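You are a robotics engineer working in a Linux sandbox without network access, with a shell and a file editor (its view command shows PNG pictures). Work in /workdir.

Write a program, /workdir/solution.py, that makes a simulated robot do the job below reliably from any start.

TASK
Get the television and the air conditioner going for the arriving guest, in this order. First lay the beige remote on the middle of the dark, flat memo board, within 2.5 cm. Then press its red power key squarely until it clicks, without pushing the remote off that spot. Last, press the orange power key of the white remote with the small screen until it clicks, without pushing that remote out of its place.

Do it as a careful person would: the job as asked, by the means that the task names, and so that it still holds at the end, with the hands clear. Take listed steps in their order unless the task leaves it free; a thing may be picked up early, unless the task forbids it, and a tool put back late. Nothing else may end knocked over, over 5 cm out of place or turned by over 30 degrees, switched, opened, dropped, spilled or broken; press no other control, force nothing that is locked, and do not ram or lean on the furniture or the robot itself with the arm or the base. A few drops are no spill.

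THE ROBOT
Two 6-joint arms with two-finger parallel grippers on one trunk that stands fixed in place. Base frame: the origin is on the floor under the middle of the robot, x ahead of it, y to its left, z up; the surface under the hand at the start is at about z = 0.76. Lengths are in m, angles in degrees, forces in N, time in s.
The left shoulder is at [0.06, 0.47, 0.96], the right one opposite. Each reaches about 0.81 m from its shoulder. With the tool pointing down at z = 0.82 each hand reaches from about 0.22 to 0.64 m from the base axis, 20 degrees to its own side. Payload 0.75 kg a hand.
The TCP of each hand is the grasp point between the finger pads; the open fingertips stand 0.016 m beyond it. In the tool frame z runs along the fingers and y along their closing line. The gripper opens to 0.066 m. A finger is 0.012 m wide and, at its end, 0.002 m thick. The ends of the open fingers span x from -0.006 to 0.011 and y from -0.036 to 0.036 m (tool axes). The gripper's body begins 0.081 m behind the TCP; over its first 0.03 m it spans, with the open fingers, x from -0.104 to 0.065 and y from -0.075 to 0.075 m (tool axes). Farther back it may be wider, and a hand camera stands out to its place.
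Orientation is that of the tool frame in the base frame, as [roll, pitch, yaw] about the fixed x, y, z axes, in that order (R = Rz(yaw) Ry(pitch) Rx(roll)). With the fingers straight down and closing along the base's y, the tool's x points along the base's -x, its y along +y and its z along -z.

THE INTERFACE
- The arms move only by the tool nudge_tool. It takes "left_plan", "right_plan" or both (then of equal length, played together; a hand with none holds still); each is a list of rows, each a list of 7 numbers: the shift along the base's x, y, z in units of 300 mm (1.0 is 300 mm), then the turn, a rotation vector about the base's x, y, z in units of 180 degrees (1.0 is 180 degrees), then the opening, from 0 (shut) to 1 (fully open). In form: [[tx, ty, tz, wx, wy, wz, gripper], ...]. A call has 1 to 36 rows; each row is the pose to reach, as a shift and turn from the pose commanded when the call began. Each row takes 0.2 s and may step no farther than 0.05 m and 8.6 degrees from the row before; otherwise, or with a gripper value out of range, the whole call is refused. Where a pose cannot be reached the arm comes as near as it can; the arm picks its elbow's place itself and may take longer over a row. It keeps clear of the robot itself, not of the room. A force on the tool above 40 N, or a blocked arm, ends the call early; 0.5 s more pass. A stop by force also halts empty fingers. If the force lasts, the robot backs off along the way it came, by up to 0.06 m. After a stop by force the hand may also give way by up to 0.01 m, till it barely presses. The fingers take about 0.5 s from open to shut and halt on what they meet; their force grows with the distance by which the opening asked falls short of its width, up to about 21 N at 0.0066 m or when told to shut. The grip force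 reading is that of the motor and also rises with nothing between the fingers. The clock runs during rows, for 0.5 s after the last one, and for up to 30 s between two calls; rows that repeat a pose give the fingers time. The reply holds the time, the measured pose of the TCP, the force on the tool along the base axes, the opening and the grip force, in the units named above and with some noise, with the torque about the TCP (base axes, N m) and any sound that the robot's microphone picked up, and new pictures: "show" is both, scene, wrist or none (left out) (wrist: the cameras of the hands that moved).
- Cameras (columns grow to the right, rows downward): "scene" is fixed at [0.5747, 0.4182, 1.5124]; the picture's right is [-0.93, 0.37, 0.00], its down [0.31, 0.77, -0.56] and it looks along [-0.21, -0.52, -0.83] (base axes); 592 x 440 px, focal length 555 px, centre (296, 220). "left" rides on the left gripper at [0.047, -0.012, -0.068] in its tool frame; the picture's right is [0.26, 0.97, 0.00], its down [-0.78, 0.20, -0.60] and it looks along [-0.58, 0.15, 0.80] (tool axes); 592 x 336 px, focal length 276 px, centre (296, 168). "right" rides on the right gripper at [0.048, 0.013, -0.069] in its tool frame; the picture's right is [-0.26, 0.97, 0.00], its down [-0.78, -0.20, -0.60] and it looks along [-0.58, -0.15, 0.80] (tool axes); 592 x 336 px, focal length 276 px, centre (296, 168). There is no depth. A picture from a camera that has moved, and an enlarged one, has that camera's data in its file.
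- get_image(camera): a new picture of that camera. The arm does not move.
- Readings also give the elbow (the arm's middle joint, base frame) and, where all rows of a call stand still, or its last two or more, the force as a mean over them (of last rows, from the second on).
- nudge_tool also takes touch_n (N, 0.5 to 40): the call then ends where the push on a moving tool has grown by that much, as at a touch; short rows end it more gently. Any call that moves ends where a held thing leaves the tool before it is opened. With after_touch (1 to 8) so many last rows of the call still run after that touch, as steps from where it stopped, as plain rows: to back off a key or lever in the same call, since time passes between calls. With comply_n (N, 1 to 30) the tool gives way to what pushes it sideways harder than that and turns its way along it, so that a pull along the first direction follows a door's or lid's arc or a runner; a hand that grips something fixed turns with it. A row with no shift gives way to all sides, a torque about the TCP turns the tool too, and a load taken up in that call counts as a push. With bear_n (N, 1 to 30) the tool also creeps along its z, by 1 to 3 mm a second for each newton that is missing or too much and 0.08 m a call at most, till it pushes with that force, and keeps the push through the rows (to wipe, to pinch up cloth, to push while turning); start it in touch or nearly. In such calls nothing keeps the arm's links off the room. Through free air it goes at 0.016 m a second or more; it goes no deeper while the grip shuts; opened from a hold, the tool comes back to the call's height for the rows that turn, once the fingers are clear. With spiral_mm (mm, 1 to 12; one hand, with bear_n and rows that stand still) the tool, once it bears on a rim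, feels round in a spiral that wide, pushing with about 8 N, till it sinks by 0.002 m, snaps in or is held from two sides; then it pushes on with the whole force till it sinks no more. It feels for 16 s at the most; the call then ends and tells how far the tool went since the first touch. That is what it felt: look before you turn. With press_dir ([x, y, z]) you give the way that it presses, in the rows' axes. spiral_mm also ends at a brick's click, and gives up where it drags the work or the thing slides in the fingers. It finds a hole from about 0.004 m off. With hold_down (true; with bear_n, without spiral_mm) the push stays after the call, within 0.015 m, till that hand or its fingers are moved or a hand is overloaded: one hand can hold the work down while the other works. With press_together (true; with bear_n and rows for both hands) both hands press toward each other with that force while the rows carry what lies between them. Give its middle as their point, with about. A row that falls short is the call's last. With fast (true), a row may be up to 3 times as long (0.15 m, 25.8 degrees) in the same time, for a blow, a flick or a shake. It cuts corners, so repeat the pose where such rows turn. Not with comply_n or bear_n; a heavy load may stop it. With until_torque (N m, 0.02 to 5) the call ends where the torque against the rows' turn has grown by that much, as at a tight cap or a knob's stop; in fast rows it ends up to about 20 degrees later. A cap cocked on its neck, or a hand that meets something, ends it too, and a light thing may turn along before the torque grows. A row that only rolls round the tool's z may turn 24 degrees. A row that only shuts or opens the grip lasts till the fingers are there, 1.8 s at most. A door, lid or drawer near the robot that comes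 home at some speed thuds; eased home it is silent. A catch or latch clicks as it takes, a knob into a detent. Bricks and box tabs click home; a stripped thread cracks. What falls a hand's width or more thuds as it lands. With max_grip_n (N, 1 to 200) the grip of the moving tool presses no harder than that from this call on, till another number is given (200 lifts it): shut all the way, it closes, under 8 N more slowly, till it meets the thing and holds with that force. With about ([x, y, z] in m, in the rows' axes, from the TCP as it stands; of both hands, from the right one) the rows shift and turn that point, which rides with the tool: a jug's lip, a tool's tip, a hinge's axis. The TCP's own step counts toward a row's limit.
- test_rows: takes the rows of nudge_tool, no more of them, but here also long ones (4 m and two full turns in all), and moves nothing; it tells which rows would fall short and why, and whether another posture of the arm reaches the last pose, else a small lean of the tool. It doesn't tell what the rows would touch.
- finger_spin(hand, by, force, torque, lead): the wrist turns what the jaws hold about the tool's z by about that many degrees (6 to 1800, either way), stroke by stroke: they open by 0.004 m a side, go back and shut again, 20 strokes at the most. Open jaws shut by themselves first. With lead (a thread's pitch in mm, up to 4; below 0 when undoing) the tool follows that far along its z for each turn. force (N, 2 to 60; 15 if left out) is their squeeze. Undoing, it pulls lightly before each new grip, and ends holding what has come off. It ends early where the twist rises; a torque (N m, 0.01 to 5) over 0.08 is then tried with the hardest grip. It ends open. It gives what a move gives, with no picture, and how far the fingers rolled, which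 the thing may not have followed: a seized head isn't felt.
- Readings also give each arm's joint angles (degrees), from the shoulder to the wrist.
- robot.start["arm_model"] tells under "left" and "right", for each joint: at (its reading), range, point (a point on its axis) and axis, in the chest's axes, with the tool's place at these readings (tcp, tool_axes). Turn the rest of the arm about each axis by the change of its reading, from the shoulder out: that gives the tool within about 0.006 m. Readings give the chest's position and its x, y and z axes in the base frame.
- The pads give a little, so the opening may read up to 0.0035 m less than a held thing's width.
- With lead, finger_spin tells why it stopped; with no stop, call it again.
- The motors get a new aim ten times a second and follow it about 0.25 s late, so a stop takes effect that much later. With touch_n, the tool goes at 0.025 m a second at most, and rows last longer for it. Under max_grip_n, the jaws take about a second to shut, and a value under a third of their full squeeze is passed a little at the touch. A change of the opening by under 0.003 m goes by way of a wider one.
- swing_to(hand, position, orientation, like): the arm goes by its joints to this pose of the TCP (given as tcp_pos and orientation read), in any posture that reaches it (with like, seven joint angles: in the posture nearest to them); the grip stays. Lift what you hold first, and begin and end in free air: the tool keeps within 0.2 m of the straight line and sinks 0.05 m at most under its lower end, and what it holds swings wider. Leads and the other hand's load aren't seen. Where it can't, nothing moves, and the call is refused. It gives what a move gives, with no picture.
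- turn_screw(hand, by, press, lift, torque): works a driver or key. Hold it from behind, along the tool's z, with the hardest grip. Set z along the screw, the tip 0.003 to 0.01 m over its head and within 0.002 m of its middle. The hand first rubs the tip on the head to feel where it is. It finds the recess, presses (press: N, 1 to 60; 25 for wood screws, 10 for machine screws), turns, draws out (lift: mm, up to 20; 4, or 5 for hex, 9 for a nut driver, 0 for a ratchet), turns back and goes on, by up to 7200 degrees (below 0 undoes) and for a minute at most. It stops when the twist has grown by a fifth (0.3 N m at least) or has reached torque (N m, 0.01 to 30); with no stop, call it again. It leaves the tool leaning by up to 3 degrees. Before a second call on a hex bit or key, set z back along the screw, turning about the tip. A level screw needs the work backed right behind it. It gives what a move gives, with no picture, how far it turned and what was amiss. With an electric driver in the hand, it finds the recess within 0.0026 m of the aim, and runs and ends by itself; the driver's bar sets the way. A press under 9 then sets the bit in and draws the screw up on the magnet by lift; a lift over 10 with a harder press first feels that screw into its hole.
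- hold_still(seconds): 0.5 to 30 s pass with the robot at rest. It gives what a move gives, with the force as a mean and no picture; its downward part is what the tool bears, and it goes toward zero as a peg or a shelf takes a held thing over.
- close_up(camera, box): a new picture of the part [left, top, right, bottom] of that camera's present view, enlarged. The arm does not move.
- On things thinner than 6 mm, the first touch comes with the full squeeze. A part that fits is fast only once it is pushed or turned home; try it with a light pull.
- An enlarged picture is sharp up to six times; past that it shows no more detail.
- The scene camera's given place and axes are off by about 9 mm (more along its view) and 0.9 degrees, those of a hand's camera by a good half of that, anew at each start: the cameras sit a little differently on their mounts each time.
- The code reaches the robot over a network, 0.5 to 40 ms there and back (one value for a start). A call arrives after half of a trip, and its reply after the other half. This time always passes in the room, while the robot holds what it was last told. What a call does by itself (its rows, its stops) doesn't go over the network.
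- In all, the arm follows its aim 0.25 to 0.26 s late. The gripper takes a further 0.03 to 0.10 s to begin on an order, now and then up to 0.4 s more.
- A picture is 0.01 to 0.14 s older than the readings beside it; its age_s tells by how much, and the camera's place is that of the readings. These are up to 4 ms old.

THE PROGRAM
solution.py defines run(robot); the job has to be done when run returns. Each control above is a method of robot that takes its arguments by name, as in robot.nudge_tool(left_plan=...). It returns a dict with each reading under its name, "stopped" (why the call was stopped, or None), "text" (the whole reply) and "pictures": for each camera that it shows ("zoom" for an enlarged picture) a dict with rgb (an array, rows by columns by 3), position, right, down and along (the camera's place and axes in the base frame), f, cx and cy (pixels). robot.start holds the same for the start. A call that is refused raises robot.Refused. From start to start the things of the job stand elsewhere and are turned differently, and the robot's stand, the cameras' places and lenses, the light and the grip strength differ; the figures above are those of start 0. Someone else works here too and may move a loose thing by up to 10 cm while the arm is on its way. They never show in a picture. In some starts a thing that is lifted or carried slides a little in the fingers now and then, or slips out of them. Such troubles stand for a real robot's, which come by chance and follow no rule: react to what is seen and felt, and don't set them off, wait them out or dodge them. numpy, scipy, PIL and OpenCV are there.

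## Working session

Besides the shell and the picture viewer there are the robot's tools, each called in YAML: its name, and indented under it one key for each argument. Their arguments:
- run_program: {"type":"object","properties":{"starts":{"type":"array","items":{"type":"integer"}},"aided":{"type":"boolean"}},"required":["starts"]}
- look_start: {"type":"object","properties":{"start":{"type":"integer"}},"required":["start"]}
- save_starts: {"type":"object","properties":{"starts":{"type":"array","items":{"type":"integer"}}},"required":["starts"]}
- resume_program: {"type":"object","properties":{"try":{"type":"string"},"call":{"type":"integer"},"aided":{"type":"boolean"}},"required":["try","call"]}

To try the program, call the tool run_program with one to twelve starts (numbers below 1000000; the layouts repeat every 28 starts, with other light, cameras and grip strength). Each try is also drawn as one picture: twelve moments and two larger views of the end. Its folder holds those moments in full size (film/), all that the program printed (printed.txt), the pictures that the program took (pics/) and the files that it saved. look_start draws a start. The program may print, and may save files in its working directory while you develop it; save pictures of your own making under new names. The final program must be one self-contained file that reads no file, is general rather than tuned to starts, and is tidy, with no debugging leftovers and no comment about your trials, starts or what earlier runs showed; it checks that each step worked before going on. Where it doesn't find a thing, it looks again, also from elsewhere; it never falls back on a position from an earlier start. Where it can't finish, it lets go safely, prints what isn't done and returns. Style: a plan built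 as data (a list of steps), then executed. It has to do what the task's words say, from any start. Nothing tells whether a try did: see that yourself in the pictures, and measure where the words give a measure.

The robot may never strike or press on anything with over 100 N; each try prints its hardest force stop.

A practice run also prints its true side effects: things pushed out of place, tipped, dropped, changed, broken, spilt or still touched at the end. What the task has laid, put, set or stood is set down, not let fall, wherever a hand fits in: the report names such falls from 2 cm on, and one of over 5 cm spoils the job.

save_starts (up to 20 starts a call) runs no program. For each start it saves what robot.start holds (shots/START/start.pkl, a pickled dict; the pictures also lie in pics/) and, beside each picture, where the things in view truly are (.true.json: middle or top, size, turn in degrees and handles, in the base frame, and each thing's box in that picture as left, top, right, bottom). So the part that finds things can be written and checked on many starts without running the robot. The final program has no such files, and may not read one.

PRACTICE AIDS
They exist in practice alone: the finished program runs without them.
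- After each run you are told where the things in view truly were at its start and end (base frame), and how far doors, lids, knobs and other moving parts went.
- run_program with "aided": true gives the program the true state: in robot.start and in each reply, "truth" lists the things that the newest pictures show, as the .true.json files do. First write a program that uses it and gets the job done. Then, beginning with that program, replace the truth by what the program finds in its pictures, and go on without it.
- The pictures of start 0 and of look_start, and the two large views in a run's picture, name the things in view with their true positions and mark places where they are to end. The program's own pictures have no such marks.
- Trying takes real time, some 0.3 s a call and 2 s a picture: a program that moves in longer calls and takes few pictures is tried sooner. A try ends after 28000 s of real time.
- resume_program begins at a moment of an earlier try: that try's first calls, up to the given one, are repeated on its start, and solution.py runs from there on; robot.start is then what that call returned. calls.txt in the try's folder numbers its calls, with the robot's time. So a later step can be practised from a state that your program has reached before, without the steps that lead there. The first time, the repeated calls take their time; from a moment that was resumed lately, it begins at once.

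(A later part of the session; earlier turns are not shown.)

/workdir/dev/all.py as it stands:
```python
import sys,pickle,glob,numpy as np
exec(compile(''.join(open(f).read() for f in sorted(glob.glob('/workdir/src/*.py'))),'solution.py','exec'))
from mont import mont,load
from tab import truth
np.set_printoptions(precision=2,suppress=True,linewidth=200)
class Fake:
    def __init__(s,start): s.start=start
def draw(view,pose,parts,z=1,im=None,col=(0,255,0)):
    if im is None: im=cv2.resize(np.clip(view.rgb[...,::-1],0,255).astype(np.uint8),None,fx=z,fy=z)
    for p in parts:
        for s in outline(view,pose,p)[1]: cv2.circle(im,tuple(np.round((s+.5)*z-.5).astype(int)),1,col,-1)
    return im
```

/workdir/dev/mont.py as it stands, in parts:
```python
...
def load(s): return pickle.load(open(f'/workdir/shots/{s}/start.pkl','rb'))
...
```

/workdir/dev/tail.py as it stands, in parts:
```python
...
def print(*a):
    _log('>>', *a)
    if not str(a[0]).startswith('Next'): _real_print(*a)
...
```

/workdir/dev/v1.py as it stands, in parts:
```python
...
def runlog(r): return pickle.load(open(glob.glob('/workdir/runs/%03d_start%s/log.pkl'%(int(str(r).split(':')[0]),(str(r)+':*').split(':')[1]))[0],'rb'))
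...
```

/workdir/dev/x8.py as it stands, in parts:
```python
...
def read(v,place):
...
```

```bash
cd /workdir/dev; cat v1.py; python3 - <<'E'
from v1 import *
LOG,EV=runlog('25:61')
for i in (83,84,85):
    n,k,r=LOG[i]
    print(i,n,r.get('heard'),r.get('stopped'))
    for t in r.get('truth',[]): print('   ',{a:b for a,b in t.items() if a not in('box',)})
E
cat ../runs/025_start61/printed.txt
```

```text
from all import *
TH={t.name:t for t in (TV,AC,BOARD)}
def runlog(r): return pickle.load(open(glob.glob('/workdir/runs/%03d_start%s/log.pkl'%(int(str(r).split(':')[0]),(str(r)+':*').split(':')[1]))[0],'rb'))
def ev_view(LOG,e):
    pic=list(LOG[e['call']][2]['pictures'].values())[0]; v=View(pic,e['pose'])
    for h in e['hidden']: v.hide(h,4)
    return v
if __name__=='__main__':
    LOG,EV=runlog(sys.argv[1]); ims=[]
    for e in EV:
        if 'thing' in e and str(e['call']) in sys.argv[2:]:
            v=ev_view(LOG,e); im=draw(v,e['guesses'][len(e['guesses'])//2],TH[e['thing']].parts[:1],col=(255,0,0)); draw(v,e['fit'],TH[e['thing']].parts,im=im); cv2.putText(im,str(e['call']),(5,20),0,.7,(0,255,255),2); ims.append(im)
    cv2.imwrite('m1.png',mont(ims,min(len(ims),3)))
83 get_image None None
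    {'name': 'TV remote', 'centre': [0.515, -0.064, 0.775], 'size': [0.038, 0.146, 0.016], 'yaw': 75.0, 'tilt': 0, 'foot_top_z': [0.767, 0.783]}
    {'name': 'memo board', 'centre': [0.516, -0.063, 0.764], 'size': [0.11, 0.172, 0.008], 'yaw': 114.0, 'tilt': 0, 'foot_top_z': [0.76, 0.767]}
    {'name': 'TV power key', 'centre': [0.573, -0.09, 0.784], 'handles': [[0.573, -0.09, 0.785]], 'moves': 'slides', 'axis': [0.0, 0.0, -1.0], 'now': -0.0, 'shut_open': [0.0, 0.002]}
    {'name': 'air conditioner power key', 'centre': [0.53, 0.083, 0.778], 'handles': [[0.53, 0.083, 0.78]], 'moves': 'slides', 'axis': [0.0, 0.0, -1.0], 'now': -0.0, 'shut_open': [0.0, 0.002]}
    {'name': 'air conditioner remote', 'centre': [0.499, 0.076, 0.769], 'size': [0.043, 0.156, 0.018], 'yaw': 85.0, 'tilt': 0, 'foot_top_z': [0.76, 0.778]}
    {'name': 'channel up key', 'centre': [0.559, -0.087, 0.784], 'handles': [[0.559, -0.087, 0.785]], 'moves': 'slides', 'axis': [0.0, 0.0, -1.0], 'now': -0.0, 'shut_open': [0.0, 0.002]}
    {'name': 'TV menu key', 'centre': [0.562, -0.076, 0.784], 'handles': [[0.562, -0.076, 0.785]], 'moves': 'slides', 'axis': [0.0, 0.0, -1.0], 'now': -0.0, 'shut_open': [0.0, 0.002]}
    {'name': 'TV mute key', 'centre': [0.579, -0.07, 0.784], 'handles': [[0.579, -0.07, 0.785]], 'moves': 'slides', 'axis': [0.0, 0.0, -1.0], 'now': -0.0, 'shut_open': [0.0, 0.002]}
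    {'name': 'channel down key', 'centre': [0.547, -0.084, 0.784], 'handles': [[0.547, -0.084, 0.785]], 'moves': 'slides', 'axis': [0.0, 0.0, -1.0], 'now': -0.0, 'shut_open': [0.0, 0.002]}
    {'name': 'volume up key', 'centre': [0.565, -0.065, 0.784], 'handles': [[0.565, -0.065, 0.785]], 'moves': 'slides', 'axis': [0.0, 0.0, -1.0], 'now': -0.0, 'shut_open': [0.0, 0.002]}
    {'name': 'last channel key', 'centre': [0.55, -0.073, 0.784], 'handles': [[0.55, -0.073, 0.785]], 'moves': 'slides', 'axis': [0.0, 0.0, -1.0], 'now': -0.0, 'shut_open': [0.0, 0.002]}
    {'name': 'volume down key', 'centre': [0.553, -0.062, 0.784], 'handles': [[0.553, -0.062, 0.785]], 'moves': 'slides', 'axis': [0.0, 0.0, -1.0], 'now': -0.0, 'shut_open': [0.0, 0.002]}
    {'name': 'TV remote key 3', 'centre': [0.527, -0.079, 0.784], 'handles': [[0.527, -0.079, 0.785]], 'moves': 'slides', 'axis': [0.0, 0.0, -1.0], 'now': -0.0, 'shut_open': [0.0, 0.002]}
    {'name': 'TV remote key 2', 'centre': [0.53, -0.068, 0.784], 'handles': [[0.53, -0.068, 0.785]], 'moves': 'slides', 'axis': [0.0, 0.0, -1.0], 'now': -0.0, 'shut_open': [0.0, 0.002]}
    {'name': 'TV remote key 1', 'centre': [0.533, -0.057, 0.784], 'handles': [[0.533, -0.057, 0.785]], 'moves': 'slides', 'axis': [0.0, 0.0, -1.0], 'now': -0.0, 'shut_open': [0.0, 0.002]}
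    {'name': 'TV remote key 6', 'centre': [0.51, -0.074, 0.784], 'handles': [[0.51, -0.074, 0.785]], 'moves': 'slides', 'axis': [0.0, 0.0, -1.0], 'now': -0.0, 'shut_open': [0.0, 0.002]}
84 nudge_tool click None
    {'name': 'TV remote', 'centre': [0.516, -0.062, 0.775], 'size': [0.038, 0.146, 0.016], 'yaw': 76.0, 'tilt': 0, 'foot_top_z': [0.767, 0.784]}
    {'name': 'memo board', 'centre': [0.516, -0.063, 0.764], 'size': [0.11, 0.172, 0.008], 'yaw': 114.0, 'tilt': 0, 'foot_top_z': [0.76, 0.767]}
    {'name': 'TV power key', 'centre': [0.575, -0.087, 0.784], 'handles': [[0.575, -0.087, 0.785]], 'moves': 'slides', 'axis': [0.0, 0.0, -1.0], 'now': -0.0, 'shut_open': [0.0, 0.002]}
    {'name': 'air conditioner power key', 'centre': [0.53, 0.083, 0.778], 'handles': [[0.53, 0.083, 0.78]], 'moves': 'slides', 'axis': [0.0, 0.0, -1.0], 'now': -0.0, 'shut_open': [0.0, 0.002]}
    {'name': 'air conditioner remote', 'centre': [0.499, 0.076, 0.769], 'size': [0.043, 0.156, 0.018], 'yaw': 85.0, 'tilt': 0, 'foot_top_z': [0.76, 0.778]}
    {'name': 'channel up key', 'centre': [0.56, -0.084, 0.784], 'handles': [[0.56, -0.084, 0.785]], 'moves': 'slides', 'axis': [0.0, 0.0, -1.0], 'now': -0.0, 'shut_open': [0.0, 0.002]}
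    {'name': 'TV menu key', 'centre': [0.563, -0.073, 0.784], 'handles': [[0.563, -0.073, 0.785]], 'moves': 'slides', 'axis': [0.0, 0.0, -1.0], 'now': -0.0, 'shut_open': [0.0, 0.002]}
    {'name': 'channel down key', 'centre': [0.548, -0.081, 0.784], 'handles': [[0.548, -0.081, 0.785]], 'moves': 'slides', 'axis': [0.0, 0.0, -1.0], 'now': -0.0, 'shut_open': [0.0, 0.002]}
    {'name': 'TV mute key', 'centre': [0.58, -0.067, 0.784], 'handles': [[0.58, -0.067, 0.785]], 'moves': 'slides', 'axis': [0.0, 0.0, -1.0], 'now': -0.0, 'shut_open': [0.0, 0.002]}
    {'name': 'last channel key', 'centre': [0.55, -0.07, 0.784], 'handles': [[0.55, -0.07, 0.785]], 'moves': 'slides', 'axis': [0.0, 0.0, -1.0], 'now': -0.0, 'shut_open': [0.0, 0.002]}
    {'name': 'volume up key', 'centre': [0.565, -0.062, 0.784], 'handles': [[0.565, -0.062, 0.785]], 'moves': 'slides', 'axis': [0.0, 0.0, -1.0], 'now': -0.0, 'shut_open': [0.0, 0.002]}
    {'name': 'volume down key', 'centre': [0.553, -0.059, 0.784], 'handles': [[0.553, -0.059, 0.785]], 'moves': 'slides', 'axis': [0.0, 0.0, -1.0], 'now': -0.0, 'shut_open': [0.0, 0.002]}
    {'name': 'TV remote key 3', 'centre': [0.528, -0.076, 0.784], 'handles': [[0.528, -0.076, 0.785]], 'moves': 'slides', 'axis': [0.0, 0.0, -1.0], 'now': -0.0, 'shut_open': [0.0, 0.002]}
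    {'name': 'TV remote key 2', 'centre': [0.531, -0.065, 0.784], 'handles': [[0.531, -0.065, 0.785]], 'moves': 'slides', 'axis': [0.0, 0.0, -1.0], 'now': -0.0, 'shut_open': [0.0, 0.002]}
    {'name': 'TV remote key 1', 'centre': [0.533, -0.054, 0.784], 'handles': [[0.533, -0.054, 0.785]], 'moves': 'slides', 'axis': [0.0, 0.0, -1.0], 'now': -0.0, 'shut_open': [0.0, 0.002]}
    {'name': 'TV remote key 6', 'centre': [0.511, -0.072, 0.784], 'handles': [[0.511, -0.072, 0.785]], 'moves': 'slides', 'axis': [0.0, 0.0, -1.0], 'now': -0.0, 'shut_open': [0.0, 0.002]}
85 nudge_tool None None
    {'name': 'TV remote', 'centre': [0.516, -0.062, 0.775], 'size': [0.038, 0.146, 0.016], 'yaw': 76.0, 'tilt': 0, 'foot_top_z': [0.767, 0.783]}
    {'name': 'memo board', 'centre': [0.516, -0.063, 0.764], 'size': [0.11, 0.172, 0.008], 'yaw': 114.0, 'tilt': 0, 'foot_top_z': [0.76, 0.767]}
    {'name': 'TV power key', 'centre': [0.575, -0.087, 0.784], 'handles': [[0.575, -0.087, 0.785]], 'moves': 'slides', 'axis': [0.0, 0.0, -1.0], 'now': -0.0, 'shut_open': [0.0, 0.002]}
    {'name': 'air conditioner power key', 'centre': [0.53, 0.083, 0.778], 'handles': [[0.53, 0.083, 0.78]], 'moves': 'slides', 'axis': [0.0, 0.0, -1.0], 'now': -0.0, 'shut_open': [0.0, 0.002]}
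    {'name': 'air conditioner remote', 'centre': [0.499, 0.076, 0.769], 'size': [0.043, 0.156, 0.018], 'yaw': 85.0, 'tilt': 0, 'foot_top_z': [0.76, 0.778]}
    {'name': 'channel up key', 'centre': [0.56, -0.084, 0.784], 'handles': [[0.56, -0.084, 0.785]], 'moves': 'slides', 'axis': [0.0, 0.0, -1.0], 'now': -0.0, 'shut_open': [0.0, 0.002]}
    {'name': 'TV menu key', 'centre': [0.563, -0.073, 0.784], 'handles': [[0.563, -0.073, 0.785]], 'moves': 'slides', 'axis': [0.0, 0.0, -1.0], 'now': -0.0, 'shut_open': [0.0, 0.002]}
    {'name': 'TV mute key', 'centre': [0.58, -0.067, 0.784], 'handles': [[0.58, -0.067, 0.785]], 'moves': 'slides', 'axis': [0.0, 0.0, -1.0], 'now': -0.0, 'shut_open': [0.0, 0.002]}
    {'name': 'channel down key', 'centre': [0.548, -0.081, 0.784], 'handles': [[0.548, -0.081, 0.785]], 'moves': 'slides', 'axis': [0.0, 0.0, -1.0], 'now': -0.0, 'shut_open': [0.0, 0.002]}
    {'name': 'volume up key', 'centre': [0.565, -0.062, 0.784], 'handles': [[0.565, -0.062, 0.785]], 'moves': 'slides', 'axis': [0.0, 0.0, -1.0], 'now': -0.0, 'shut_open': [0.0, 0.002]}
    {'name': 'last channel key', 'centre': [0.55, -0.07, 0.784], 'handles': [[0.55, -0.07, 0.785]], 'moves': 'slides', 'axis': [0.0, 0.0, -1.0], 'now': -0.0, 'shut_open': [0.0, 0.002]}
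    {'name': 'volume down key', 'centre': [0.553, -0.059, 0.784], 'handles': [[0.553, -0.059, 0.785]], 'moves': 'slides', 'axis': [0.0, 0.0, -1.0], 'now': -0.0, 'shut_open': [0.0, 0.002]}
    {'name': 'TV remote key 3', 'centre': [0.528, -0.076, 0.784], 'handles': [[0.528, -0.076, 0.785]], 'moves': 'slides', 'axis': [0.0, 0.0, -1.0], 'now': -0.0, 'shut_open': [0.0, 0.002]}
    {'name': 'TV remote key 2', 'centre': [0.531, -0.065, 0.784], 'handles': [[0.531, -0.065, 0.785]], 'moves': 'slides', 'axis': [0.0, 0.0, -1.0], 'now': -0.0, 'shut_open': [0.0, 0.002]}
    {'name': 'TV remote key 1', 'centre': [0.533, -0.054, 0.784], 'handles': [[0.533, -0.054, 0.785]], 'moves': 'slides', 'axis': [0.0, 0.0, -1.0], 'now': -0.0, 'shut_open': [0.0, 0.002]}
    {'name': 'TV remote key 6', 'centre': [0.511, -0.072, 0.784], 'handles': [[0.511, -0.072, 0.785]], 'moves': 'slides', 'axis': [0.0, 0.0, -1.0], 'now': -0.0, 'shut_open': [0.0, 0.002]}
Done: the beige remote lies on the memo board and both power keys have clicked.
```

```bash
cd /workdir/dev; python3 - <<'E'
from v1 import *
LOG,EV=runlog('25:61')
for i in range(79,87):
    n,k,r=LOG[i]
    print(i,n,r.get('heard'),r.get('right_tcp_pos'),r.get('right_orientation'),r.get('right_wrist_force'),r.get('right_joint angles'))
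    if 'right_plan' in k: print(np.round(np.array(k['right_plan'])[:,:3]*300,1).tolist())
    print('   ',[(t['name'],t['now']) for t in r.get('truth',[]) if abs(t.get('now',0))>1e-6])
print(LOG[84][2]['text'][:1500])
E
python3 v1.py 25:61 79 83; grep -n "KEY_STROKE\|def pressing_corner" -A6 ../src/*.py | head -60
```

```text
79 get_image None None None None None
    []
80 nudge_tool None [0.5733, -0.0984, 0.8267] [163.2, 9.0, 164.4] [-14.2, -10.7, 3.9] [34.6, 54.3, 0.0, 49.3, 4.8, 57.9, 47.0]
[[0.4, 2.7, -3.0], [0.7, 5.4, -6.0], [0.7, 5.4, -6.0], [0.7, 5.4, -6.0]]
    []
81 nudge_tool None [0.5748, -0.098, 0.8247] [163.0, 9.3, 164.4] [-19.0, -13.3, 3.2] [34.6, 54.6, 0.0, 49.3, 4.7, 57.3, 46.9]
[[4.0, -2.7, -1.2], [4.0, -2.7, -1.2], [4.0, -2.7, -1.2]]
    []
82 nudge_tool None [0.5757, -0.0983, 0.8246] [162.9, 9.4, 164.3] [-16.1, -9.6, 1.7] [34.5, 54.7, 0.0, 49.1, 4.7, 57.3, 46.9]
[[0.9, -0.7, -0.1], [0.9, -0.7, -0.1], [0.9, -0.7, -0.1]]
    []
83 get_image None None None None None
    []
84 nudge_tool click [0.5733, -0.1013, 0.8012] [164.2, 8.4, 164.5] [-6.5, -3.6, 6.0] [34.4, 56.9, 0.0, 49.1, 4.7, 56.7, 46.8]
[[-1.7, -1.2, -10.3], [-3.6, -2.5, -20.5], [-5.6, -3.9, -30.7], [-5.6, -3.9, -30.7], [-5.6, -3.9, -30.7]]
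    []
85 nudge_tool None [0.5793, -0.0977, 0.8285] [162.3, 10.0, 164.2] [-2.2, -1.2, -8.3] [34.4, 54.6, 0.0, 48.7, 4.7, 56.9, 46.7]
[[3.4, 2.4, 15.9], [6.6, 4.5, 31.9], [9.3, 6.4, 48.0], [11.8, 8.1, 64.2], [11.8, 8.1, 64.2], [11.8, 8.1, 64.2]]
    []
86 nudge_tool None [0.5831, -0.0947, 0.8548] [160.5, 11.3, 163.9] [11.7, 8.3, -4.8] [34.4, 52.4, 0.0, 48.4, 4.8, 57.3, 46.7]
[[1.4, 1.0, 12.7], [2.6, 1.8, 25.4], [2.6, 1.8, 25.4], [2.6, 1.8, 25.4]]
    []
clock: 152.1
left_tcp_pos: [0.182, 0.4693, 1.0904]
left_orientation: [179.9, 2.7, -179.7]
left_wrist_force: [-0.6, -0.2, 0.5]
left_mean force: [0.42, 0.05, 0.22]
left_wrist_torque: [0.01, -0.03, 0.01]
left_gripper_width: 0.0658
left_gripper_force: 0.0
left_joint angles: [0.6, -46.5, 0.0, 121.0, -0.2, 102.8, 0.8]
left_elbow: [-0.1168, 0.4735, 1.2084]
right_tcp_pos: [0.5733, -0.1013, 0.8012]
right_orientation: [164.2, 8.4, 164.5]
right_wrist_force: [-6.5, -3.6, 6.0]
right_mean force: [-6.99, -4.11, 5.86]
right_wrist_torque: [-0.06, 0.03, 0.0]
right_gripper_width: 0.0001
right_gripper_force: 25.7
right_joint angles: [34.4, 56.9, 0.0, 49.1, 4.7, 56.7, 46.8]
right_elbow: [0.2924, -0.3104, 1.0727]
right joints allow a turn about the tool's z of: [120.0, -220.0]
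chest position: [-0.0001, 0.0001, 0.9601]
chest axes: [[1.0, 0.0, 0.0001], [0.0, 1.0, 0.0], [-0.0001, 0.0, 1.0]]
heard: click
../src/a_base.py:29:KEY_STROKE = 0.015  # how far beyond a key's top the soft arm is aimed, for a push of about 10 N
../src/a_base.py-30-AMPLE = 0.03  # more clearance than this is no gain
../src/a_base.py-31-REGRASP_COST = 12
../src/a_base.py-32-MAX_ATTEMPTS = 24
../src/a_base.py-33-
../src/a_base.py-34-
../src/a_base.py-35-class Setback(Exception):
--
../src/f_plan.py:146:def pressing_corner(pose):
../src/f_plan.py-147-    """The lowest spot of the shut fingertips, in the tool's frame."""
../src/f_plan.py-148-    return np.array([0.0065 if pose[2, 0] < 0 else -0.0014, np.clip(-0.008 * pose[2, 1], -0.0015, 0.0015), 0.016])
../src/f_plan.py-149-
../src/f_plan.py-150-
../src/f_plan.py-151-def pointing_options():
../src/f_plan.py-152-    """Tool poses with the lowest spot of the shut fingertips at the origin, and their lean and roll in degrees."""
--
../src/g_job.py:256:            arm.bear_down(point_of(arm.pose, corner)[2] - key[2] + KEY_STROKE, retries=0)
../src/g_job.py-257-        finally:
../src/g_job.py-258-            with suppress(Setback):
../src/g_job.py-259-                arm.rise(0.025)
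../src/g_job.py-260-            self.clicks[thing] += arm.clicks - before
../src/g_job.py-261-        if arm.clicks == before:
../src/g_job.py-262-            raise Setback(f"the power key of the {thing.name} didn't click")
```

View /workdir/dev/m1.png

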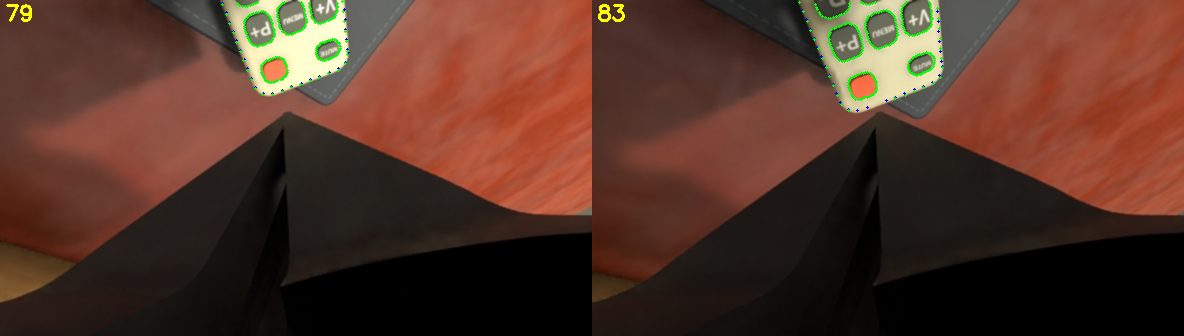

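```bash
cd /workdir/dev; cat tail.py | head -120; cat all.py; cat ../src/f_plan.py
```

```text
# ==== development harness ====
import pickle as _pk, time as _tm, traceback as _tb
_MM = np.array([1e3] * 3 + [57.3] * 3)
np.set_printoptions(precision=1, suppress=True, linewidth=200)
_L = []
MAX_ATTEMPTS = 12
_real_print = print
def _log(*a): _L.append('[%d %.0f] ' % (len(_R.LOG) - 1, _R.clock) + ' '.join(str(x) for x in a))
def print(*a):
    _log('>>', *a)
    if not str(a[0]).startswith('Next'): _real_print(*a)
class _Rec:
    def __init__(s, robot):
        s._r = robot; s.start = robot.start; s.Refused = robot.Refused; s.LOG = [('start', {}, dict(robot.start))]; s.clock = 0
        s.truth = {t['name']: t for t in robot.start.get('truth', [])}
    def __getattr__(s, n):
        def f(**k):
            r = getattr(s._r, n)(**k); s.LOG.append((n, k, dict(r))); s.truth.update({t['name']: t for t in r.get('truth', [])})
            s.clock = r.get('clock', s.clock)
            if r.get('heard') or r.get('stopped'): _log('   HEARD/STOP', r.get('heard'), r.get('stopped'))
            return r
        return f
_EV = []
def _wrap(owner, name, after):
    old = owner[name] if isinstance(owner, dict) else getattr(owner, name)
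    def new(*a, **k):
        t = _tm.process_time(); r = old(*a, **k); after(r, _tm.process_time() - t, *a, **k); return r
    if isinstance(owner, dict): owner[name] = new
    else: setattr(owner, name, new)
def _F(a): return np.array(next(r for n, k, r in _R.LOG[::-1] if a.side + '_wrist_force' in r)[a.side + '_wrist_force'])
_wrap(Arm, 'anchor', lambda r, t, a, s, k: _log('  anchor', a.side, difference(s, k) * _MM, 'shift', a.shift * 1e3, 'bias', Rotation.from_matrix(a.bias).as_rotvec() * 57.3))
_wrap(Arm, 'glide', lambda r, t, a, g, *x: _log('  glide err', difference(a.pose, g) * _MM, 'F', _F(a)))
_wrap(Arm, 'travel', lambda r, t, a, q: _log('  travel', a.side, 'err', difference(a.pose, a.pose_at(q)) * _MM, 'F', _F(a)))
_wrap(Arm, 'line_up', lambda r, t, a, p, g, h: _log('  lineup', a.landing_error(p, g) * 1e3, 'h %.1f of %.0f' % ((point_of(a.pose, p) - g)[2] * 1e3, h * 1e3)))
_wrap(Arm, 'steer', lambda r, t, a, p, g: _log('    steer', g * 1e3, point_of(a.pose, p) * 1e3))
_wrap(Arm, 'bear_down', lambda r, t, a, d, **k: _log('  bear %.1f' % (r * 1e3), a.pose[:3, 3] * 1e3, 'F', _F(a)))
_wrap(Arm, 'rise', lambda r, t, a, d: _log('  rise', a.pose[:3, 3] * 1e3))
_wrap(Arm, 'set_jaws', lambda r, t, a, o: _log('  jaws', a.side, o, a.width))
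_wrap(Job, 'check_hold', lambda r, t, j, a, h: _log('  hold', difference(r[0], h) * _MM, a.width))
_wrap(Job, 'look_at', lambda r, t, j, a, v, th, *x: r or _log('  NOT SEEN', th.name))
_bf = best_fit
def best_fit(view, thing, guesses, doubt=0.008, least=20, expected=None):
    global fit_outlines
    fo = fit_outlines; got = []
    def spy(*a): got.append(fo(*a)); return got[-1]
    fit_outlines = spy
    try: r = _bf(view, thing, guesses, doubt, least, expected)
    finally: fit_outlines = fo
    f = next((f for f in got if f.pose is r), None) or max(got, key=lambda f: f.matched.sum())
    _log('    fit', thing.name, 'OK' if r is not None else 'NO', '%.2f/%d' % (f.share(), f.seen.sum()))
    _EV.append(dict(call=len(_R.LOG) - 1, thing=thing.name, pose=view.pose, hidden=list(view.hidden), guesses=guesses, doubt=doubt, fit=f.pose, ok=r is not None))
    return r
def _survey(r, t, j):
    o = ''
    for th, n, d in ((TV, 'TV remote', -90), (BOARD, 'memo board', 90), (AC, 'air conditioner remote', 90)):
        p = j.room.places[th]; o += ' %s %s %.0f' % (th.name[:5], p[:3, 3] * 1e3, yaw_of(p) / DEG)
        if n in _R.truth: o += ' (err %s)' % ((p[:2, 3] - _R.truth[n]['centre'][:2]) * 1e3)
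    _log('SURVEY %.0fs' % t, o, 'gap %.1f' % (1e3 * gap_between(j.room.places[TV], j.room.places[BOARD])), [b.name[0] for b in j.room.blocks].count('b') - 1)
    _EV.append(dict(call=len(_R.LOG) - 1, room=[dict(vars(b)) for b in j.room.blocks], scene=j.scene_pose))
_wrap(Job, 'survey', _survey)
def _carry(c, t, *a):
    if c is None: return _log('CARRY none')
    g = c.grasp
    _log('CARRY %.0fs %s cost %.0f along %.0f lean %.0f roll %.0f -> %s yaw %.0f lift %.0f last %s' % (t, c.arm.side, c.cost, point_of(g, FINGER_END)[0] * 1e3, np.degrees(np.arccos(-g[2, 2])), np.degrees(np.arcsin(g[2, 1])), c.goal[:2, 3] * 1e3, yaw_of(c.goal) / DEG, (c.way[0, 2, 3] - .76) * 1e3, c.is_last))
_wrap(globals(), 'choose_carry', _carry)
_wrap(globals(), 'choose_push', lambda r, t, *a: _log('PUSH', r[0], r[1] and r[1].side, r[3] is not None and r[3] * 1e3))
_wrap(Job, 'approach', lambda r, t, j, a, th, g, o: _log(' approached', a.side, th.name, 'slant %.0f roll %.0f' % (np.degrees(np.arccos(-g[2, 2])), np.degrees(np.arcsin(g[2, 1]))), 'joints', a.joints / DEG))
_run = run
def run(robot):
    global _R
    _R = _Rec(robot)
    try: _run(_R)
    except Exception: _log(_tb.format_exc()); raise
    finally:
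        open('log.txt', 'w').write('\n'.join(_L) + '\n'); _pk.dump((_R.LOG, _EV), open('log.pkl', 'wb'))
import sys,pickle,glob,numpy as np
exec(compile(''.join(open(f).read() for f in sorted(glob.glob('/workdir/src/*.py'))),'solution.py','exec'))
from mont import mont,load
from tab import truth
np.set_printoptions(precision=2,suppress=True,linewidth=200)
class Fake:
    def __init__(s,start): s.start=start
def draw(view,pose,parts,z=1,im=None,col=(0,255,0)):
    if im is None: im=cv2.resize(np.clip(view.rgb[...,::-1],0,255).astype(np.uint8),None,fx=z,fy=z)
    for p in parts:
        for s in outline(view,pose,p)[1]: cv2.circle(im,tuple(np.round((s+.5)*z-.5).astype(int)),1,col,-1)
    return im


# ---------------------------------------------------------------- the room and the hand's bulk

@dataclass
class Block:
    """An upright obstacle with rounded corners; bottom and top are heights above the desk."""
    name: str
    pose: np.ndarray
    length: float
    width: float
    top: float
    bottom: float = -1.0
    radius: float = 0.0

    def distance(self, points):
        local = (points[..., :2] - self.pose[:2, 3]) @ self.pose[:2, :2]
        beyond = np.abs(local) - (self.length / 2 - self.radius, self.width / 2 - self.radius)
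        x, y, z = beyond[..., 0], beyond[..., 1], points[..., 2] - DESK_Z
        return corner_distance(corner_distance(x, y) - self.radius, np.maximum(z - self.top, self.bottom - z))


@dataclass
class Clutter(Block):
    """Low things of any shape, given as a map of level distances from them."""
    gaps: np.ndarray = None

    def distance(self, points):
        local = (points[..., :2] - self.pose[:2, 3]) @ self.pose[:2, :2] + (self.length / 2, self.width / 2)
        cells = np.clip(np.round(local / MAP_CELL).astype(int), 0, np.subtract(self.gaps.shape, 1))
        return corner_distance(self.gaps[cells[..., 0], cells[..., 1]], points[..., 2] - DESK_Z - self.top)


def corner_distance(a, b):
    return np.hypot(np.maximum(a, 0), np.maximum(b, 0)) + np.minimum(np.maximum(a, b), 0)


@dataclass
class Room:
    """What the last survey showed. Blocks are somewhat larger than the things that they stand for."""
    places: dict = field(default_factory=dict)
    blocks: list = field(default_factory=list)
    failures: list = field(default_factory=list)  # tool poses that have led to a setback

    def add_thing(self, thing, pose):
        self.places[thing] = pose
        length, width, height = thing.size
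        self.blocks.append(Block(thing.name, pose, length + 0.004, width + 0.004, pose[2, 3] - DESK_Z + height))

    def add_tray(self, pose):
        self.blocks.append(Block("tray", pose, 0.42, 0.28, 0.01))
        for sign in (1, -1):
            self.blocks.append(Block("tray", pose @ make_pose((0, sign * 0.135, 0)), 0.423, 0.02, 0.05))
            self.blocks += [Block("tray", pose @ make_pose((sign * 0.2015, 0, 0)), 0.02, width, top)
                            for width, top in ((0.29, 0.05), (0.235, 0.056), (0.185, 0.062))]

    def add_wall(self, pose, fittings):
        self.blocks.append(Block("wall", pose @ make_pose((-0.04, 0, 0)), 0.1, 2.0, WALL_HEIGHT + 0.008))
        for start, end in fittings:
            middle = pose @ make_pose((0, (start + end) / 2, 0))
            self.blocks += [Block("wall", middle, 0.04, end - start + 0.01, WALL_HEIGHT + 0.008, 0.03),
                            Block("wall", middle, 0.09, max(end - start - 0.025, 0.03), 0.112, 0.042)]

    def add_bottle(self, pose):
        self.blocks += [Block("bottle", pose, 2 * radius, 2 * radius, top, radius=radius)
                        for radius, top in ((0.038, 0.15), (0.026, 0.188))]

    def add_clutter(self, wall, gaps):
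        length, width = np.multiply(gaps.shape, MAP_CELL)
        self.blocks.append(Clutter("clutter", wall @ make_pose((length / 2, 0, 0)), length, width, 0.035, gaps=gaps))

    def without(self, name):
        return Room(self.places, [block for block in self.blocks if block.name != name], self.failures)

    def clearance(self, poses, points, ignore=()):
        """For each pose, how far the points that ride with it stay from all obstacles, up to AMPLE."""
        points = transform(poses, points)
        x, y, z = np.moveaxis(points, -1, 0).astype(np.float32, order="C")
        distance = np.full(x.shape, AMPLE)
        for block in self.blocks:
            if block.name not in ignore:
                reach = np.abs(block.pose[:2, :2]) @ (block.length / 2, block.width / 2) + AMPLE
                near = ((z < DESK_Z + block.top + AMPLE) & (np.abs(x - block.pose[0, 3]) < reach[0])
                        & (np.abs(y - block.pose[1, 3]) < reach[1]))
                distance[near] = np.minimum(distance[near], block.distance(points[near]))
        return distance.min(-1)


def hand_bulk(opening):
    """Points on the outside of the gripper, in the tool's frame."""
    rise = np.arange(0, 0.087, 0.007)
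    rear = np.interp(rise, (0, 0.04, 0.06), (-0.003, -0.018, -0.026))
    front = np.interp(rise, (0, 0.025, 0.06), (0.008, 0.013, 0.029))
    outer = opening / 2 + np.minimum(0.002 + 0.43 * rise, 0.026)
    points = [(x, y, h) for xs in (rear, front) for x, y, h in zip(xs, outer, rise)]
    points += [(x, opening / 2, h) for xs in (rear, front) for x, h in zip(xs[:9:2], rise[:9:2])]  # pads
    points += [(x, y, 0.087) for x in (-0.023, 0.023) for y in (0.05, 0.076)]  # rail
    points += [(x, 0.076, 0.12) for x in (-0.023, 0.023)]
    points += [(x, 0.02, h) for x, h in ((0.045, 0.082), (0.065, 0.082), (0.065, 0.11))]  # camera
    points += [(x, 0.029, h) for x, h in ((-0.065, 0.1), (-0.104, 0.1), (-0.104, 0.135))]  # housing
    points += [(x, 0.045, h) for x in (-0.04, 0.04) for h in (0.15, 0.19, 0.24)]  # wrist
    return np.array([(x, side * y, 0.016 - h) for x, y, h in points for side in (1, -1)])


def forearm_bulk():
    """Points on the underside of the forearm, in its frame at the wrist."""
    return np.array([(0.03, y, z) for y in (-0.03, 0, 0.03) for z in np.linspace(-0.3, 0, 11)])


def footprint(thing):
    length, width, _ = thing.size
    return np.array([(x, y, 0) for x in np.linspace(-length / 2, length / 2, 9) for y in (-width / 2, width / 2)])


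# ---------------------------------------------------------------- choosing grasps, places and ways

def above(poses, height):
    """Poses on the way to these: straight up at first, then back along the fingers."""
    back = -poses[..., :3, 2] / np.maximum(-poses[..., 2:3, 2], 0.7) * [1, 1, 0]
    return shifted(poses, height * UP + max(height - 0.03, 0) * back)


def tightness(clearance):
    return np.where(clearance > 0, 900 * np.maximum(0.012 - clearance, 0), np.inf)


def cost_of_reaching(arm, room, poses, opening, ignore):
    """Infinite where the arm can't come down to a pose; higher where it passes close to something."""
    cost = np.full(poses.shape[:-2], np.inf)
    usable = arm.leeway(poses) > 11 * DEG
    poses = poses[usable]
    if len(poses):
        joints = arm.joints_for(poses)
        clearance = room.clearance(arm.frames_at(joints)[2], forearm_bulk())
        for height in (0, 0.03, STANDOFF):
            raised = above(poses, height)
            near = room.clearance(raised, hand_bulk(opening), ignore)
            clearance = np.minimum(clearance, np.where(arm.leeway(raised) > 5 * DEG, near, -1))
        cost[usable] = tightness(clearance) + 0.25 * np.maximum(45 - joints[:, 2] / DEG, 0)
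        for failure in room.failures:
            is_alike = np.linalg.norm(poses[:, :3, :3] - failure[:3, :3], axis=(1, 2)) < 0.4
            cost[usable] += 5 * (is_alike & (gap_between(poses, failure) < 0.02))
    return cost


def pressing_corner(pose):
    """The lowest spot of the shut fingertips, in the tool's frame."""
    return np.array([0.0065 if pose[2, 0] < 0 else -0.0014, np.clip(-0.008 * pose[2, 1], -0.0015, 0.0015), 0.016])


def pointing_options():
    """Tool poses with the lowest spot of the shut fingertips at the origin, and their lean and roll in degrees."""
    lean, roll, yaw = grid((-17, -10, 10, 14, 18, 23, 29, 36, 42), (-21, -15, 0, 15, 21), range(0, 360, 15))
    turns = turn_about("z", yaw * DEG) @ turn_about("x", roll * DEG) @ turn_about("y", np.pi - lean * DEG)
    return shifted(turns, [-point_of(turn, pressing_corner(turn)) for turn in turns]), lean, roll


def choose_presses(arms, room, thing, places):
    """For each place of the thing: the cost, arm and tool pose of the most upright press on its key.

    Some roll is wanted, so that only one of the two fingers touches: a key rattles under both.
    """
    options, lean, roll = pointing_options()
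    poses = shifted(options, point_of(places, thing.key)[:, None])
    slant = np.hypot(lean, roll)
    awkward = 0.3 * slant + 2 * np.maximum(slant - 19, 0) + 6 * (lean < 0) + 22 * (roll == 0)
    costs = np.array([cost_of_reaching(arm, room, poses, 0, (thing.name, BOARD.name, "clutter")) + awkward
                      + 1.5 * np.abs(arm.joints_for(poses)[..., 5]) for arm in arms])
    choices = []
    for number in range(len(places)):
        side, turn = np.unravel_index(costs[:, number].argmin(), costs[:, number].shape)
        choices.append((costs[side, number, turn], arms[side], poses[number, turn]))
    return choices


def grasp_options():
    """Tool poses in the beige remote's frame that straddle it, and how awkward each one is."""
    along, lean, roll, flip = grid(np.linspace(-0.04, 0.04, 9), range(-20, 36, 5), (-12, -6, 0, 6, 12), (0, 180))
    turns = turn_about("z", flip * DEG) @ turn_about("x", roll * DEG) @ turn_about("y", np.pi - lean * DEG)
    tips = transform(turns, [(x, y, 0.016) for x in (-0.0024, 0.0075) for y in (-STRADDLE / 2, STRADDLE / 2)])
    floor = 0.004 - 0.00017 * np.abs(roll)
    shift = np.c_[along - tips[..., 0].mean(1), -tips[..., 1].mean(1), floor - tips[..., 2].min(1)]
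    return shifted(turns, shift), 4000 * along ** 2 + 0.005 * lean ** 2 + 0.7 * np.abs(roll) + 3 * (lean < 0)


def touched_at(place):
    """The names of the things that are no obstacles to the fingers when the beige remote lies here."""
    return (TV.name, BOARD.name) if place[2, 3] > DESK_Z else (TV.name,)


def grasp_costs(arm, room, places, grasps):
    return cost_of_reaching(arm, room, places[:, None] @ grasps, STRADDLE, touched_at(places[0]))


def widest_opening(room, place, tool):
    """How far the fingers may open around the beige remote at this place."""
    poses = np.array([tool, above(tool, 0.03)])
    return max([STRADDLE] + [opening for opening in (0.05, 0.055, 0.06)
                             if room.clearance(poses, hand_bulk(opening), touched_at(place)).min() > 0.008])


def resting_places(room):
    """Free spots on the desk where the beige remote can be put down to take it anew."""
    x, y, yaw = grid(np.arange(0.36, 0.62, 0.02), np.arange(-0.3, 0.3, 0.02), range(0, 360, 20))
    places = flat_pose(x, y, DESK_Z, yaw * DEG)
    clearance = room.clearance(places, footprint(TV), [TV.name])
    return places[clearance > 0.008], 0.5 * tightness(clearance[clearance > 0.008] - 0.006)


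def final_places(arms, room):
    """Poses of the beige remote on the middle of the board, and how hard its key is to press in each."""
    board = room.places[BOARD]
    turned = flat_pose(0, 0, BOARD.size[2], np.arange(0, 360, 10) * DEG)
    overhang = np.abs(point_of(turned, TV.key)[:, 1]) - BOARD.size[1] / 2
    places = board @ turned
    cost = np.array([cost for cost, _, _ in choose_presses(arms, room, TV, places)])
    cost += tightness(room.clearance(places, footprint(TV), (TV.name, BOARD.name)))
    return places, cost + 60 * (overhang + 0.045) + 1200 * np.maximum(overhang + 0.005, 0)


def carrying_way(arm, room, grasp, start, goal):
    """The cost and joint angles of the best low way for the held beige remote."""
    share = np.linspace(0, 1, 25)
    bow = np.sin(np.pi * share)[:, None]
    short_turn = wrapped(yaw_of(goal) - yaw_of(start))
    ways, costs = [], []
    for turn, (begin, end), lift, aside in product(
            (short_turn, short_turn - 2 * np.pi * np.sign(short_turn)), ((0, 1), (0, 0.6), (0.4, 1)),
            (0, 0.022, 0.05), product((-0.04, 0, 0.04), repeat=2)):
        position = np.linspace(start[:3, 3], goal[:3, 3], len(share)) + bow * [*aside, 0]
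        yaw = yaw_of(start) + turn * np.clip((share - begin) / (end - begin), 0, 1)
        ways.append(flat_pose(position[:, 0], position[:, 1], DESK_Z + CARRY_HEIGHT + lift, yaw))
        costs.append(50 * np.hypot(*aside) + 9000 * lift ** 2 + 200 * lift + (end - begin < 1) + 2 * abs(turn))
    ways, costs = np.array(ways), np.array(costs)
    joints = arm.joints_for(ways @ grasp)
    usable = (arm.leeway(ways @ grasp).min(1) > 6 * DEG) & (np.abs(np.diff(joints, axis=1)).max((1, 2)) < 1)
    if not usable.any():
        return np.inf, None
    ways, ignore = ways[usable], (TV.name, BOARD.name)
    clearance = np.minimum(room.clearance(ways @ grasp, hand_bulk(TV.size[1]), ignore),
                           room.clearance(ways, footprint(TV), ignore) - 0.005 * bow[:, 0])
    passes_over = room.clearance(ways, footprint(TV) - CARRY_HEIGHT * UP, ignore) < 0
    costs = costs[usable] + (2 * tightness(clearance) + 40 * passes_over).mean(1)
    return costs.min(), ways[costs.argmin()]


@dataclass
class Carry:
    cost: float
    arm: Arm
    grasp: np.ndarray
    goal: np.ndarray
    is_last: bool
    way: np.ndarray = None


def choose_carry(arms, room):
    """The next move of the beige remote: onto the board, or first to a spot from which that goes better."""
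    start = room.places[TV]
    grasps, awkward = grasp_options()
    finals, final_cost = final_places(arms, room)
    rests, rest_cost = resting_places(room)
    onward = np.full(len(rests), np.inf)
    carries, picks = [], {}
    for arm in arms:
        picks[arm] = awkward + grasp_costs(arm, room, start[None], grasps)[0]
        laying = final_cost[:, None] + grasp_costs(arm, room, finals, grasps)
        carries += [Carry(cost, arm, grasps[number], finals[place], True)
                    for cost, place, number in cheapest(laying + picks[arm], 25)]
        numbers = np.argsort(laying.min(0) + awkward)[:40]
        if len(rests):
            costs = grasp_costs(arm, room, rests, grasps[numbers]) + (laying.min(0) + awkward)[numbers]
            onward = np.minimum(onward, costs.min(1))
    useful = np.isfinite(onward)
    for arm in arms if useful.any() else ():
        numbers = np.argsort(picks[arm])[:60]
        costs = grasp_costs(arm, room, rests[useful], grasps[numbers]) + picks[arm][numbers]
        costs += (REGRASP_COST + onward + rest_cost + 20 * gap_between(rests, start))[useful, None]
        carries += [Carry(cost, arm, grasps[numbers[number]], rests[useful][place], False)
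                    for cost, place, number in cheapest(costs, 25)]
    best = Carry(np.inf, None, None, None, False)
    for carry in sorted(carries, key=lambda carry: carry.cost):
        if carry.cost < best.cost - 3:
            cost, carry.way = carrying_way(carry.arm, room, carry.grasp, start, carry.goal)
            carry.cost += cost
            best = min(best, carry, key=lambda carry: carry.cost)
    return best if best.arm else None


def cheapest(costs, count):
    """The rows with the lowest finite costs, each as (cost, row, its best column)."""
    lowest = costs.min(1)
    return [(lowest[row], row, costs[row].argmin()) for row in np.argsort(lowest)[:count] if np.isfinite(lowest[row])]


def choose_push(arms, room):
    """The cost, arm, tool pose and stroke of a push that makes room beside the beige remote.

    The back of one open finger pushes, while the other one stands beyond what the remote lies against.
    """
    start = room.places[TV]
    grasps, awkward = grasp_options()
    lean, roll, flip = grid(range(-20, 41, 5), (0, 4, 8), (0, 180))
    pushes = [(np.inf, None, None, None)]
    for side, along, length in product((1, -1), np.linspace(-0.06, 0.06, 13), (0.015, 0.02, 0.025)):
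        slide = side * length / (1 + (along / 0.04) ** 2)
        pushed = (start @ flat_pose(0, slide, 0, slide * along / 0.04 ** 2))[None]
        after = min((grasp_costs(arm, room, pushed, grasps) + awkward).min() for arm in arms)
        after += tightness(room.clearance(pushed, footprint(TV), touched_at(start))[0] + 0.005)
        turns = turn_about("x", -side * roll * DEG) @ turn_about("z", flip * DEG) @ turn_about("y", np.pi - lean * DEG)
        tips = point_of(turns, FINGER_END) + side * np.sign(turns[:, 1, 1:2]) * turns[:, :3, 1] * OPEN / 2
        poses = start @ shifted(turns, (along, -side * (TV.size[1] / 2 + 0.0055), 0.009) - tips)
        stroke = side * length * start[:3, 1]
        for arm in arms:
            costs = after + 0.1 * np.abs(lean) + 0.3 * roll + sum(
                cost_of_reaching(arm, room, ends, OPEN, touched_at(start)) for ends in (poses, shifted(poses, stroke)))
            pushes.append((costs.min(), arm, poses[costs.argmin()], stroke))
    return min(pushes, key=lambda push: push[0])
```

```bash
cd /workdir/dev; cat > x9.py <<'E'
# press statistics: depth below key top, remote displacement
from v1 import *
import re,os
for d in sorted(glob.glob('/workdir/runs/0*_start*')):
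    n=int(os.path.basename(d)[:3])
    if str(n) not in sys.argv[1:]: continue
    L=open(d+'/log.txt').read().split('\n'); LOG,EV=pickle.load(open(d+'/log.pkl','rb'))
    st=None
    for l in L:
        if 'Next' in l: st=l if 'press' in l else None
        if not st: continue
        m=re.search(r'approached (\w+) (\w+) remote slant (\S+) roll (\S+) joints (.*)',l)
        if m: app=m.groups()
        m=re.search(r'lineup (.*) h (\S+) of',l)
        if m: h=float(m.group(2)); le=m.group(1)
        m=re.match(r'\[(\d+) \d+\]   bear (\S+)',l)
        if m:
            c=int(m.group(1)); nm='TV' if app[1]=='beige' else 'air conditioner'
            def key(i):
                for j in range(i,0,-1):
                    for t in LOG[j][2].get('truth',[]):
                        if t['name']==nm+' power key': return np.array(t['centre']),t['now']
                return np.zeros(3),0
            a,b=key(c-1),key(c)
            print(os.path.basename(d),c,*app[:4],'sink %.1f'%(float(m.group(2))-h),'moved',np.round((b[0]-a[0])*1e3),'travel %.1f'%(b[1]*1e3),LOG[c][2].get('heard'),le,app[4])
E
python3 x9.py 23 25
```

```text
Traceback (most recent call last):
  File "/workdir/dev/x9.py", line 18, in <module>
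    c=int(m.group(1)); nm='TV' if app[1]=='beige' else 'air conditioner'
                                  ^^^
NameError: name 'app' is not defined
```

```bash
cd /workdir/dev; grep -h "approached" ../runs/023_start46/log.txt; sed -i 's/remote slant (\\S+) roll (\\S+) joints (.\*)/remote slant (\\S+) (?:roll (\\S+) )?joints (.*)/' x9.py; python3 x9.py 23 25
```

```text
[29 71]  approached right beige remote slant 5 joints [40.5 62.3 46.3 -0.4 68.  38.3]
[71 145]  approached left beige remote slant 30 joints [-58.7  70.   35.4  11.7  49.4 -23.7]
[114 216]  approached left beige remote slant 10 joints [-45.5  61.6  43.9  -0.3  66.3   1.3]
[134 253]  approached left white remote slant 10 joints [-27.8  52.8  61.6  -1.8  58.3   4.8]
023_start46 119 left beige 10 None sink -0.8 moved [ 0.  0. -2.] travel 1.5 click [-0.2 -0.   0. ] [-45.5  61.6  43.9  -0.3  66.3   1.3]
023_start46 139 left white 10 None sink 0.5 moved [-1.  0. -1.] travel 1.5 click [-0.7 -0.6  0. ] [-27.8  52.8  61.6  -1.8  58.3   4.8]
023_start47 80 right beige 18 None sink -0.8 moved [-1. -1. -2.] travel 1.5 click [ 0.6 -0.7  0. ] [39.4 60.3 48.  -6.2 52.7 10.1]
023_start47 102 left white 18 None sink -0.1 moved [ 0.  1. -1.] travel 1.5 click, click [0.2 0.2 0. ] [-37.1  62.7  43.6  -5.4  58.   10. ]
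023_start47 122 left white 18 None sink -0.1 moved [-1.  0. -1.] travel 1.5 click, click [ 0.4 -0.4  0. ] [-37.2  63.   43.2  -5.   57.9  10.1]
023_start47 143 left white 18 None sink -0.3 moved [ 0.  0. -1.] travel 1.5 click [-0.4  0.4  0. ] [-37.1  63.3  43.   -4.9  58.2   9.9]
023_start48 81 left beige 10 None sink 0.5 moved [ 0.  0. -2.] travel 1.5 click [-0.2  0.4  0. ] [-44.8  61.9  43.6   0.8  64.3   0.6]
023_start48 102 left white 22 None sink 0.1 moved [ 0.  0. -1.] travel 1.5 click [-0.   0.9  0. ] [-32.7  65.8  38.8   2.3  53.3  -2.6]
023_start49 106 left beige 26 None sink -0.7 moved [ 1.  0. -2.] travel 1.5 click [-0.3 -0.7  0. ] [-39.   67.1  36.1  -5.6  53.8   5.3]
023_start49 125 left white 18 None sink 0.2 moved [ 0.  0. -1.] travel 1.5 click [-0.2  0.4  0. ] [-33.7  63.8  42.2  -0.2  59.1  -7. ]
023_start50 75 right beige 18 None sink 0.5 moved [ 0.  0. -2.] travel 1.5 click [-0.7 -0.9  0. ] [38.8 66.5 35.4  2.  58.4 -6.5]
023_start50 96 left white 10 None sink 0.8 moved [-1.  1. -1.] travel 1.5 click [ 0.9 -0.3  0. ] [-36.9  49.   68.7  -8.6  67.7 130.6]
023_start50 118 left white 10 None sink 0.9 moved [ 0.  0. -1.] travel 1.5 click [-0.7  0.4  0. ] [-36.8  49.   68.5  -8.3  67.5 130.8]
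023_start51 174 left beige 18 None sink 0.5 moved [ 0.  1. -2.] travel 1.5 click [0.8 1.  0. ] [-40.6  62.4  43.9  -0.2  51.9   2.4]
023_start51 193 left white 10 None sink 2.3 moved [-1.  0. -1.] travel 1.5 click [0.4 0.1 0. ] [-38.8  45.   76.1  -2.9  47.3  20.8]
023_start52 113 left beige 10 None sink -0.4 moved [ 0.  0. -2.] travel 1.5 click [ 0.1 -0.1  0. ] [-34.8  41.3  80.8 -16.5  59.8 108.2]
023_start52 134 left white 14 None sink 0.8 moved [ 0.  0. -1.] travel 1.5 click [ 0.7  0.2 -0. ] [-20.5  62.9  42.8  -8.5  60.9  13. ]
023_start53 74 left beige 10 None sink 0.5 moved [ 0.  0. -2.] travel 1.5 click [0.4 0.  0. ] [-39.6  61.8  44.1   0.6  62.9   6.6]
023_start53 93 left white 10 None sink 1.6 moved [-1.  0. -1.] travel 1.5 click [0.3 0.5 0. ] [-28.9  48.4  69.8   0.8  51.1   2.7]
023_start54 76 left beige 24 None sink 0.3 moved [ 0.  0. -2.] travel 1.5 click [-0.4  0.   0. ] [-43.5  65.9  39.1  13.7  51.3   2.7]
023_start54 99 left white 20 None sink 1.1 moved [ 0.  0. -1.] travel 1.5 click [ 0.6 -1.   0. ] [-42.   58.1  54.1  -8.7  83.8  -4. ]
023_start55 202 right beige 14 None sink -0.8 moved [ 0.  0. -2.] travel 1.5 click [0.6 0.2 0. ] [37.5 59.9 47.7 -4.9 57.3  9.4]
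023_start55 229 left white 18 None sink 0.2 moved [ 0.  0. -1.] travel 1.5 click [-0.4  0.3  0. ] [-29.7  63.7  41.9  -0.9  55.7  -0.2]
025_start56 124 left beige 18 -15 sink 0.3 moved [ 0. -1. -2.] travel 1.5 click [0.2 0.8 0. ] [-38.7  61.9  45.   -7.1  56.3 -38.6]
025_start56 144 left white 18 15 sink 1.9 moved [ 0.  0. -1.] travel 1.5 click [-0.1 -0.6  0. ] [-34.   46.7  73.8  15.1  48.5   1.5]
025_start57 128 right beige 18 15 sink 0.2 moved [-1.  0. -2.] travel 1.5 click [-0.5  0.2  0. ] [34.4 62.2 44.1 16.5 64.   0. ]
025_start57 213 left white 18 -15 sink 1.6 moved [ 0.  0. -1.] travel 1.5 click [ 0.6 -0.2  0. ] [-38.6  55.9  57.1 -17.3  55.   -0.3]
025_start58 184 right beige 18 -15 sink -0.6 moved [ 0.  0. -2.] travel 1.5 click [ 0.6 -0.9  0. ] [ 47.9  55.   58.8 -17.5  53.6  -1.9]
025_start58 206 left white 23 15 sink 0.7 moved [ 0.  0. -1.] travel 1.5 click [-0.6 -0.3  0. ] [-37.1  68.   35.   -1.4  52.8  39. ]
025_start59 81 right beige 18 15 sink -0.3 moved [-1.  0. -2.] travel 1.5 click [ 0.3 -0.   0. ] [40.8 47.5 73.1 15.2 49.6  2. ]
025_start59 102 left white 18 15 sink 1.1 moved [ 0.  0. -1.] travel 1.5 click [-0.3 -0.2  0. ] [-43.5  63.8  41.9  15.3  58.3  31.5]
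025_start60 80 left beige 18 15 sink 0.5 moved [ 0.  0. -2.] travel 1.5 click [-0.7 -0.6  0. ] [-44.   65.2  38.3   2.6  59.3  46.8]
025_start60 100 left white 18 15 sink 1.6 moved [-1.  1. -1.] travel 1.5 click [-0.2  0.9  0. ] [-34.8  59.2  50.4  14.3  59.2   5.2]
025_start61 84 right beige 18 15 sink 7.4 moved [2. 3. 0.] travel -0.0 click [ 0.1 -0.5  0. ] [34.5 64.6 38.3  4.3 58.8 47.3]
025_start61 105 left white 18 15 sink -0.2 moved [-1.  0. -1.] travel 1.5 click [-0.5  0.5  0. ] [-40.7  61.4  46.7   3.7  55.3  50.4]
025_start62 121 right beige 18 15 sink -0.6 moved [ 0.  1. -2.] travel 1.5 click [ 0.9 -0.7  0. ] [42.6 60.6 47.9 13.9 60.   8. ]
025_start62 143 left white 18 -15 sink 1.6 moved [-1.  0. -1.] travel 1.5 click [ 1.2 -0.1  0. ] [-34.   55.   58.9 -16.5  57.8   0.4]
025_start63 77 left beige 18 -15 sink 0.1 moved [ 0. -1. -2.] travel 1.5 click [0.9 0.1 0. ] [-34.9  51.7  64.3 -17.1  51.6   1.3]
025_start63 97 left white 18 -15 sink 0.6 moved [ 0.  0. -1.] travel 1.5 click [-0.   0.2  0. ] [-22.   57.8  53.7 -16.6  57.2  -1.8]
025_start64 179 right beige 31 -21 sink -0.6 moved [ 0.  0. -2.] travel 1.5 click [-0.6  0.4  0. ] [ 28.9  67.3  38.2  -7.9  43.9 -30.1]
025_start64 200 left white 20 -15 sink 0.7 moved [ 0.  0. -1.] travel 1.5 click [-0.   0.2  0. ] [-38.5  68.1  33.9  -4.   60.2 -42.5]
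025_start65 119 right beige 18 15 sink 0.0 moved [ 0.  0. -2.] travel 1.5 click [0.5 0.  0. ] [42.6 61.  46.4 13.6 58.5 12. ]
025_start65 140 left white 20 15 sink 0.5 moved [ 1.  0. -1.] travel 1.5 click [0. 0. 0.] [-33.8  67.   36.2   2.3  56.9  41.3]
```

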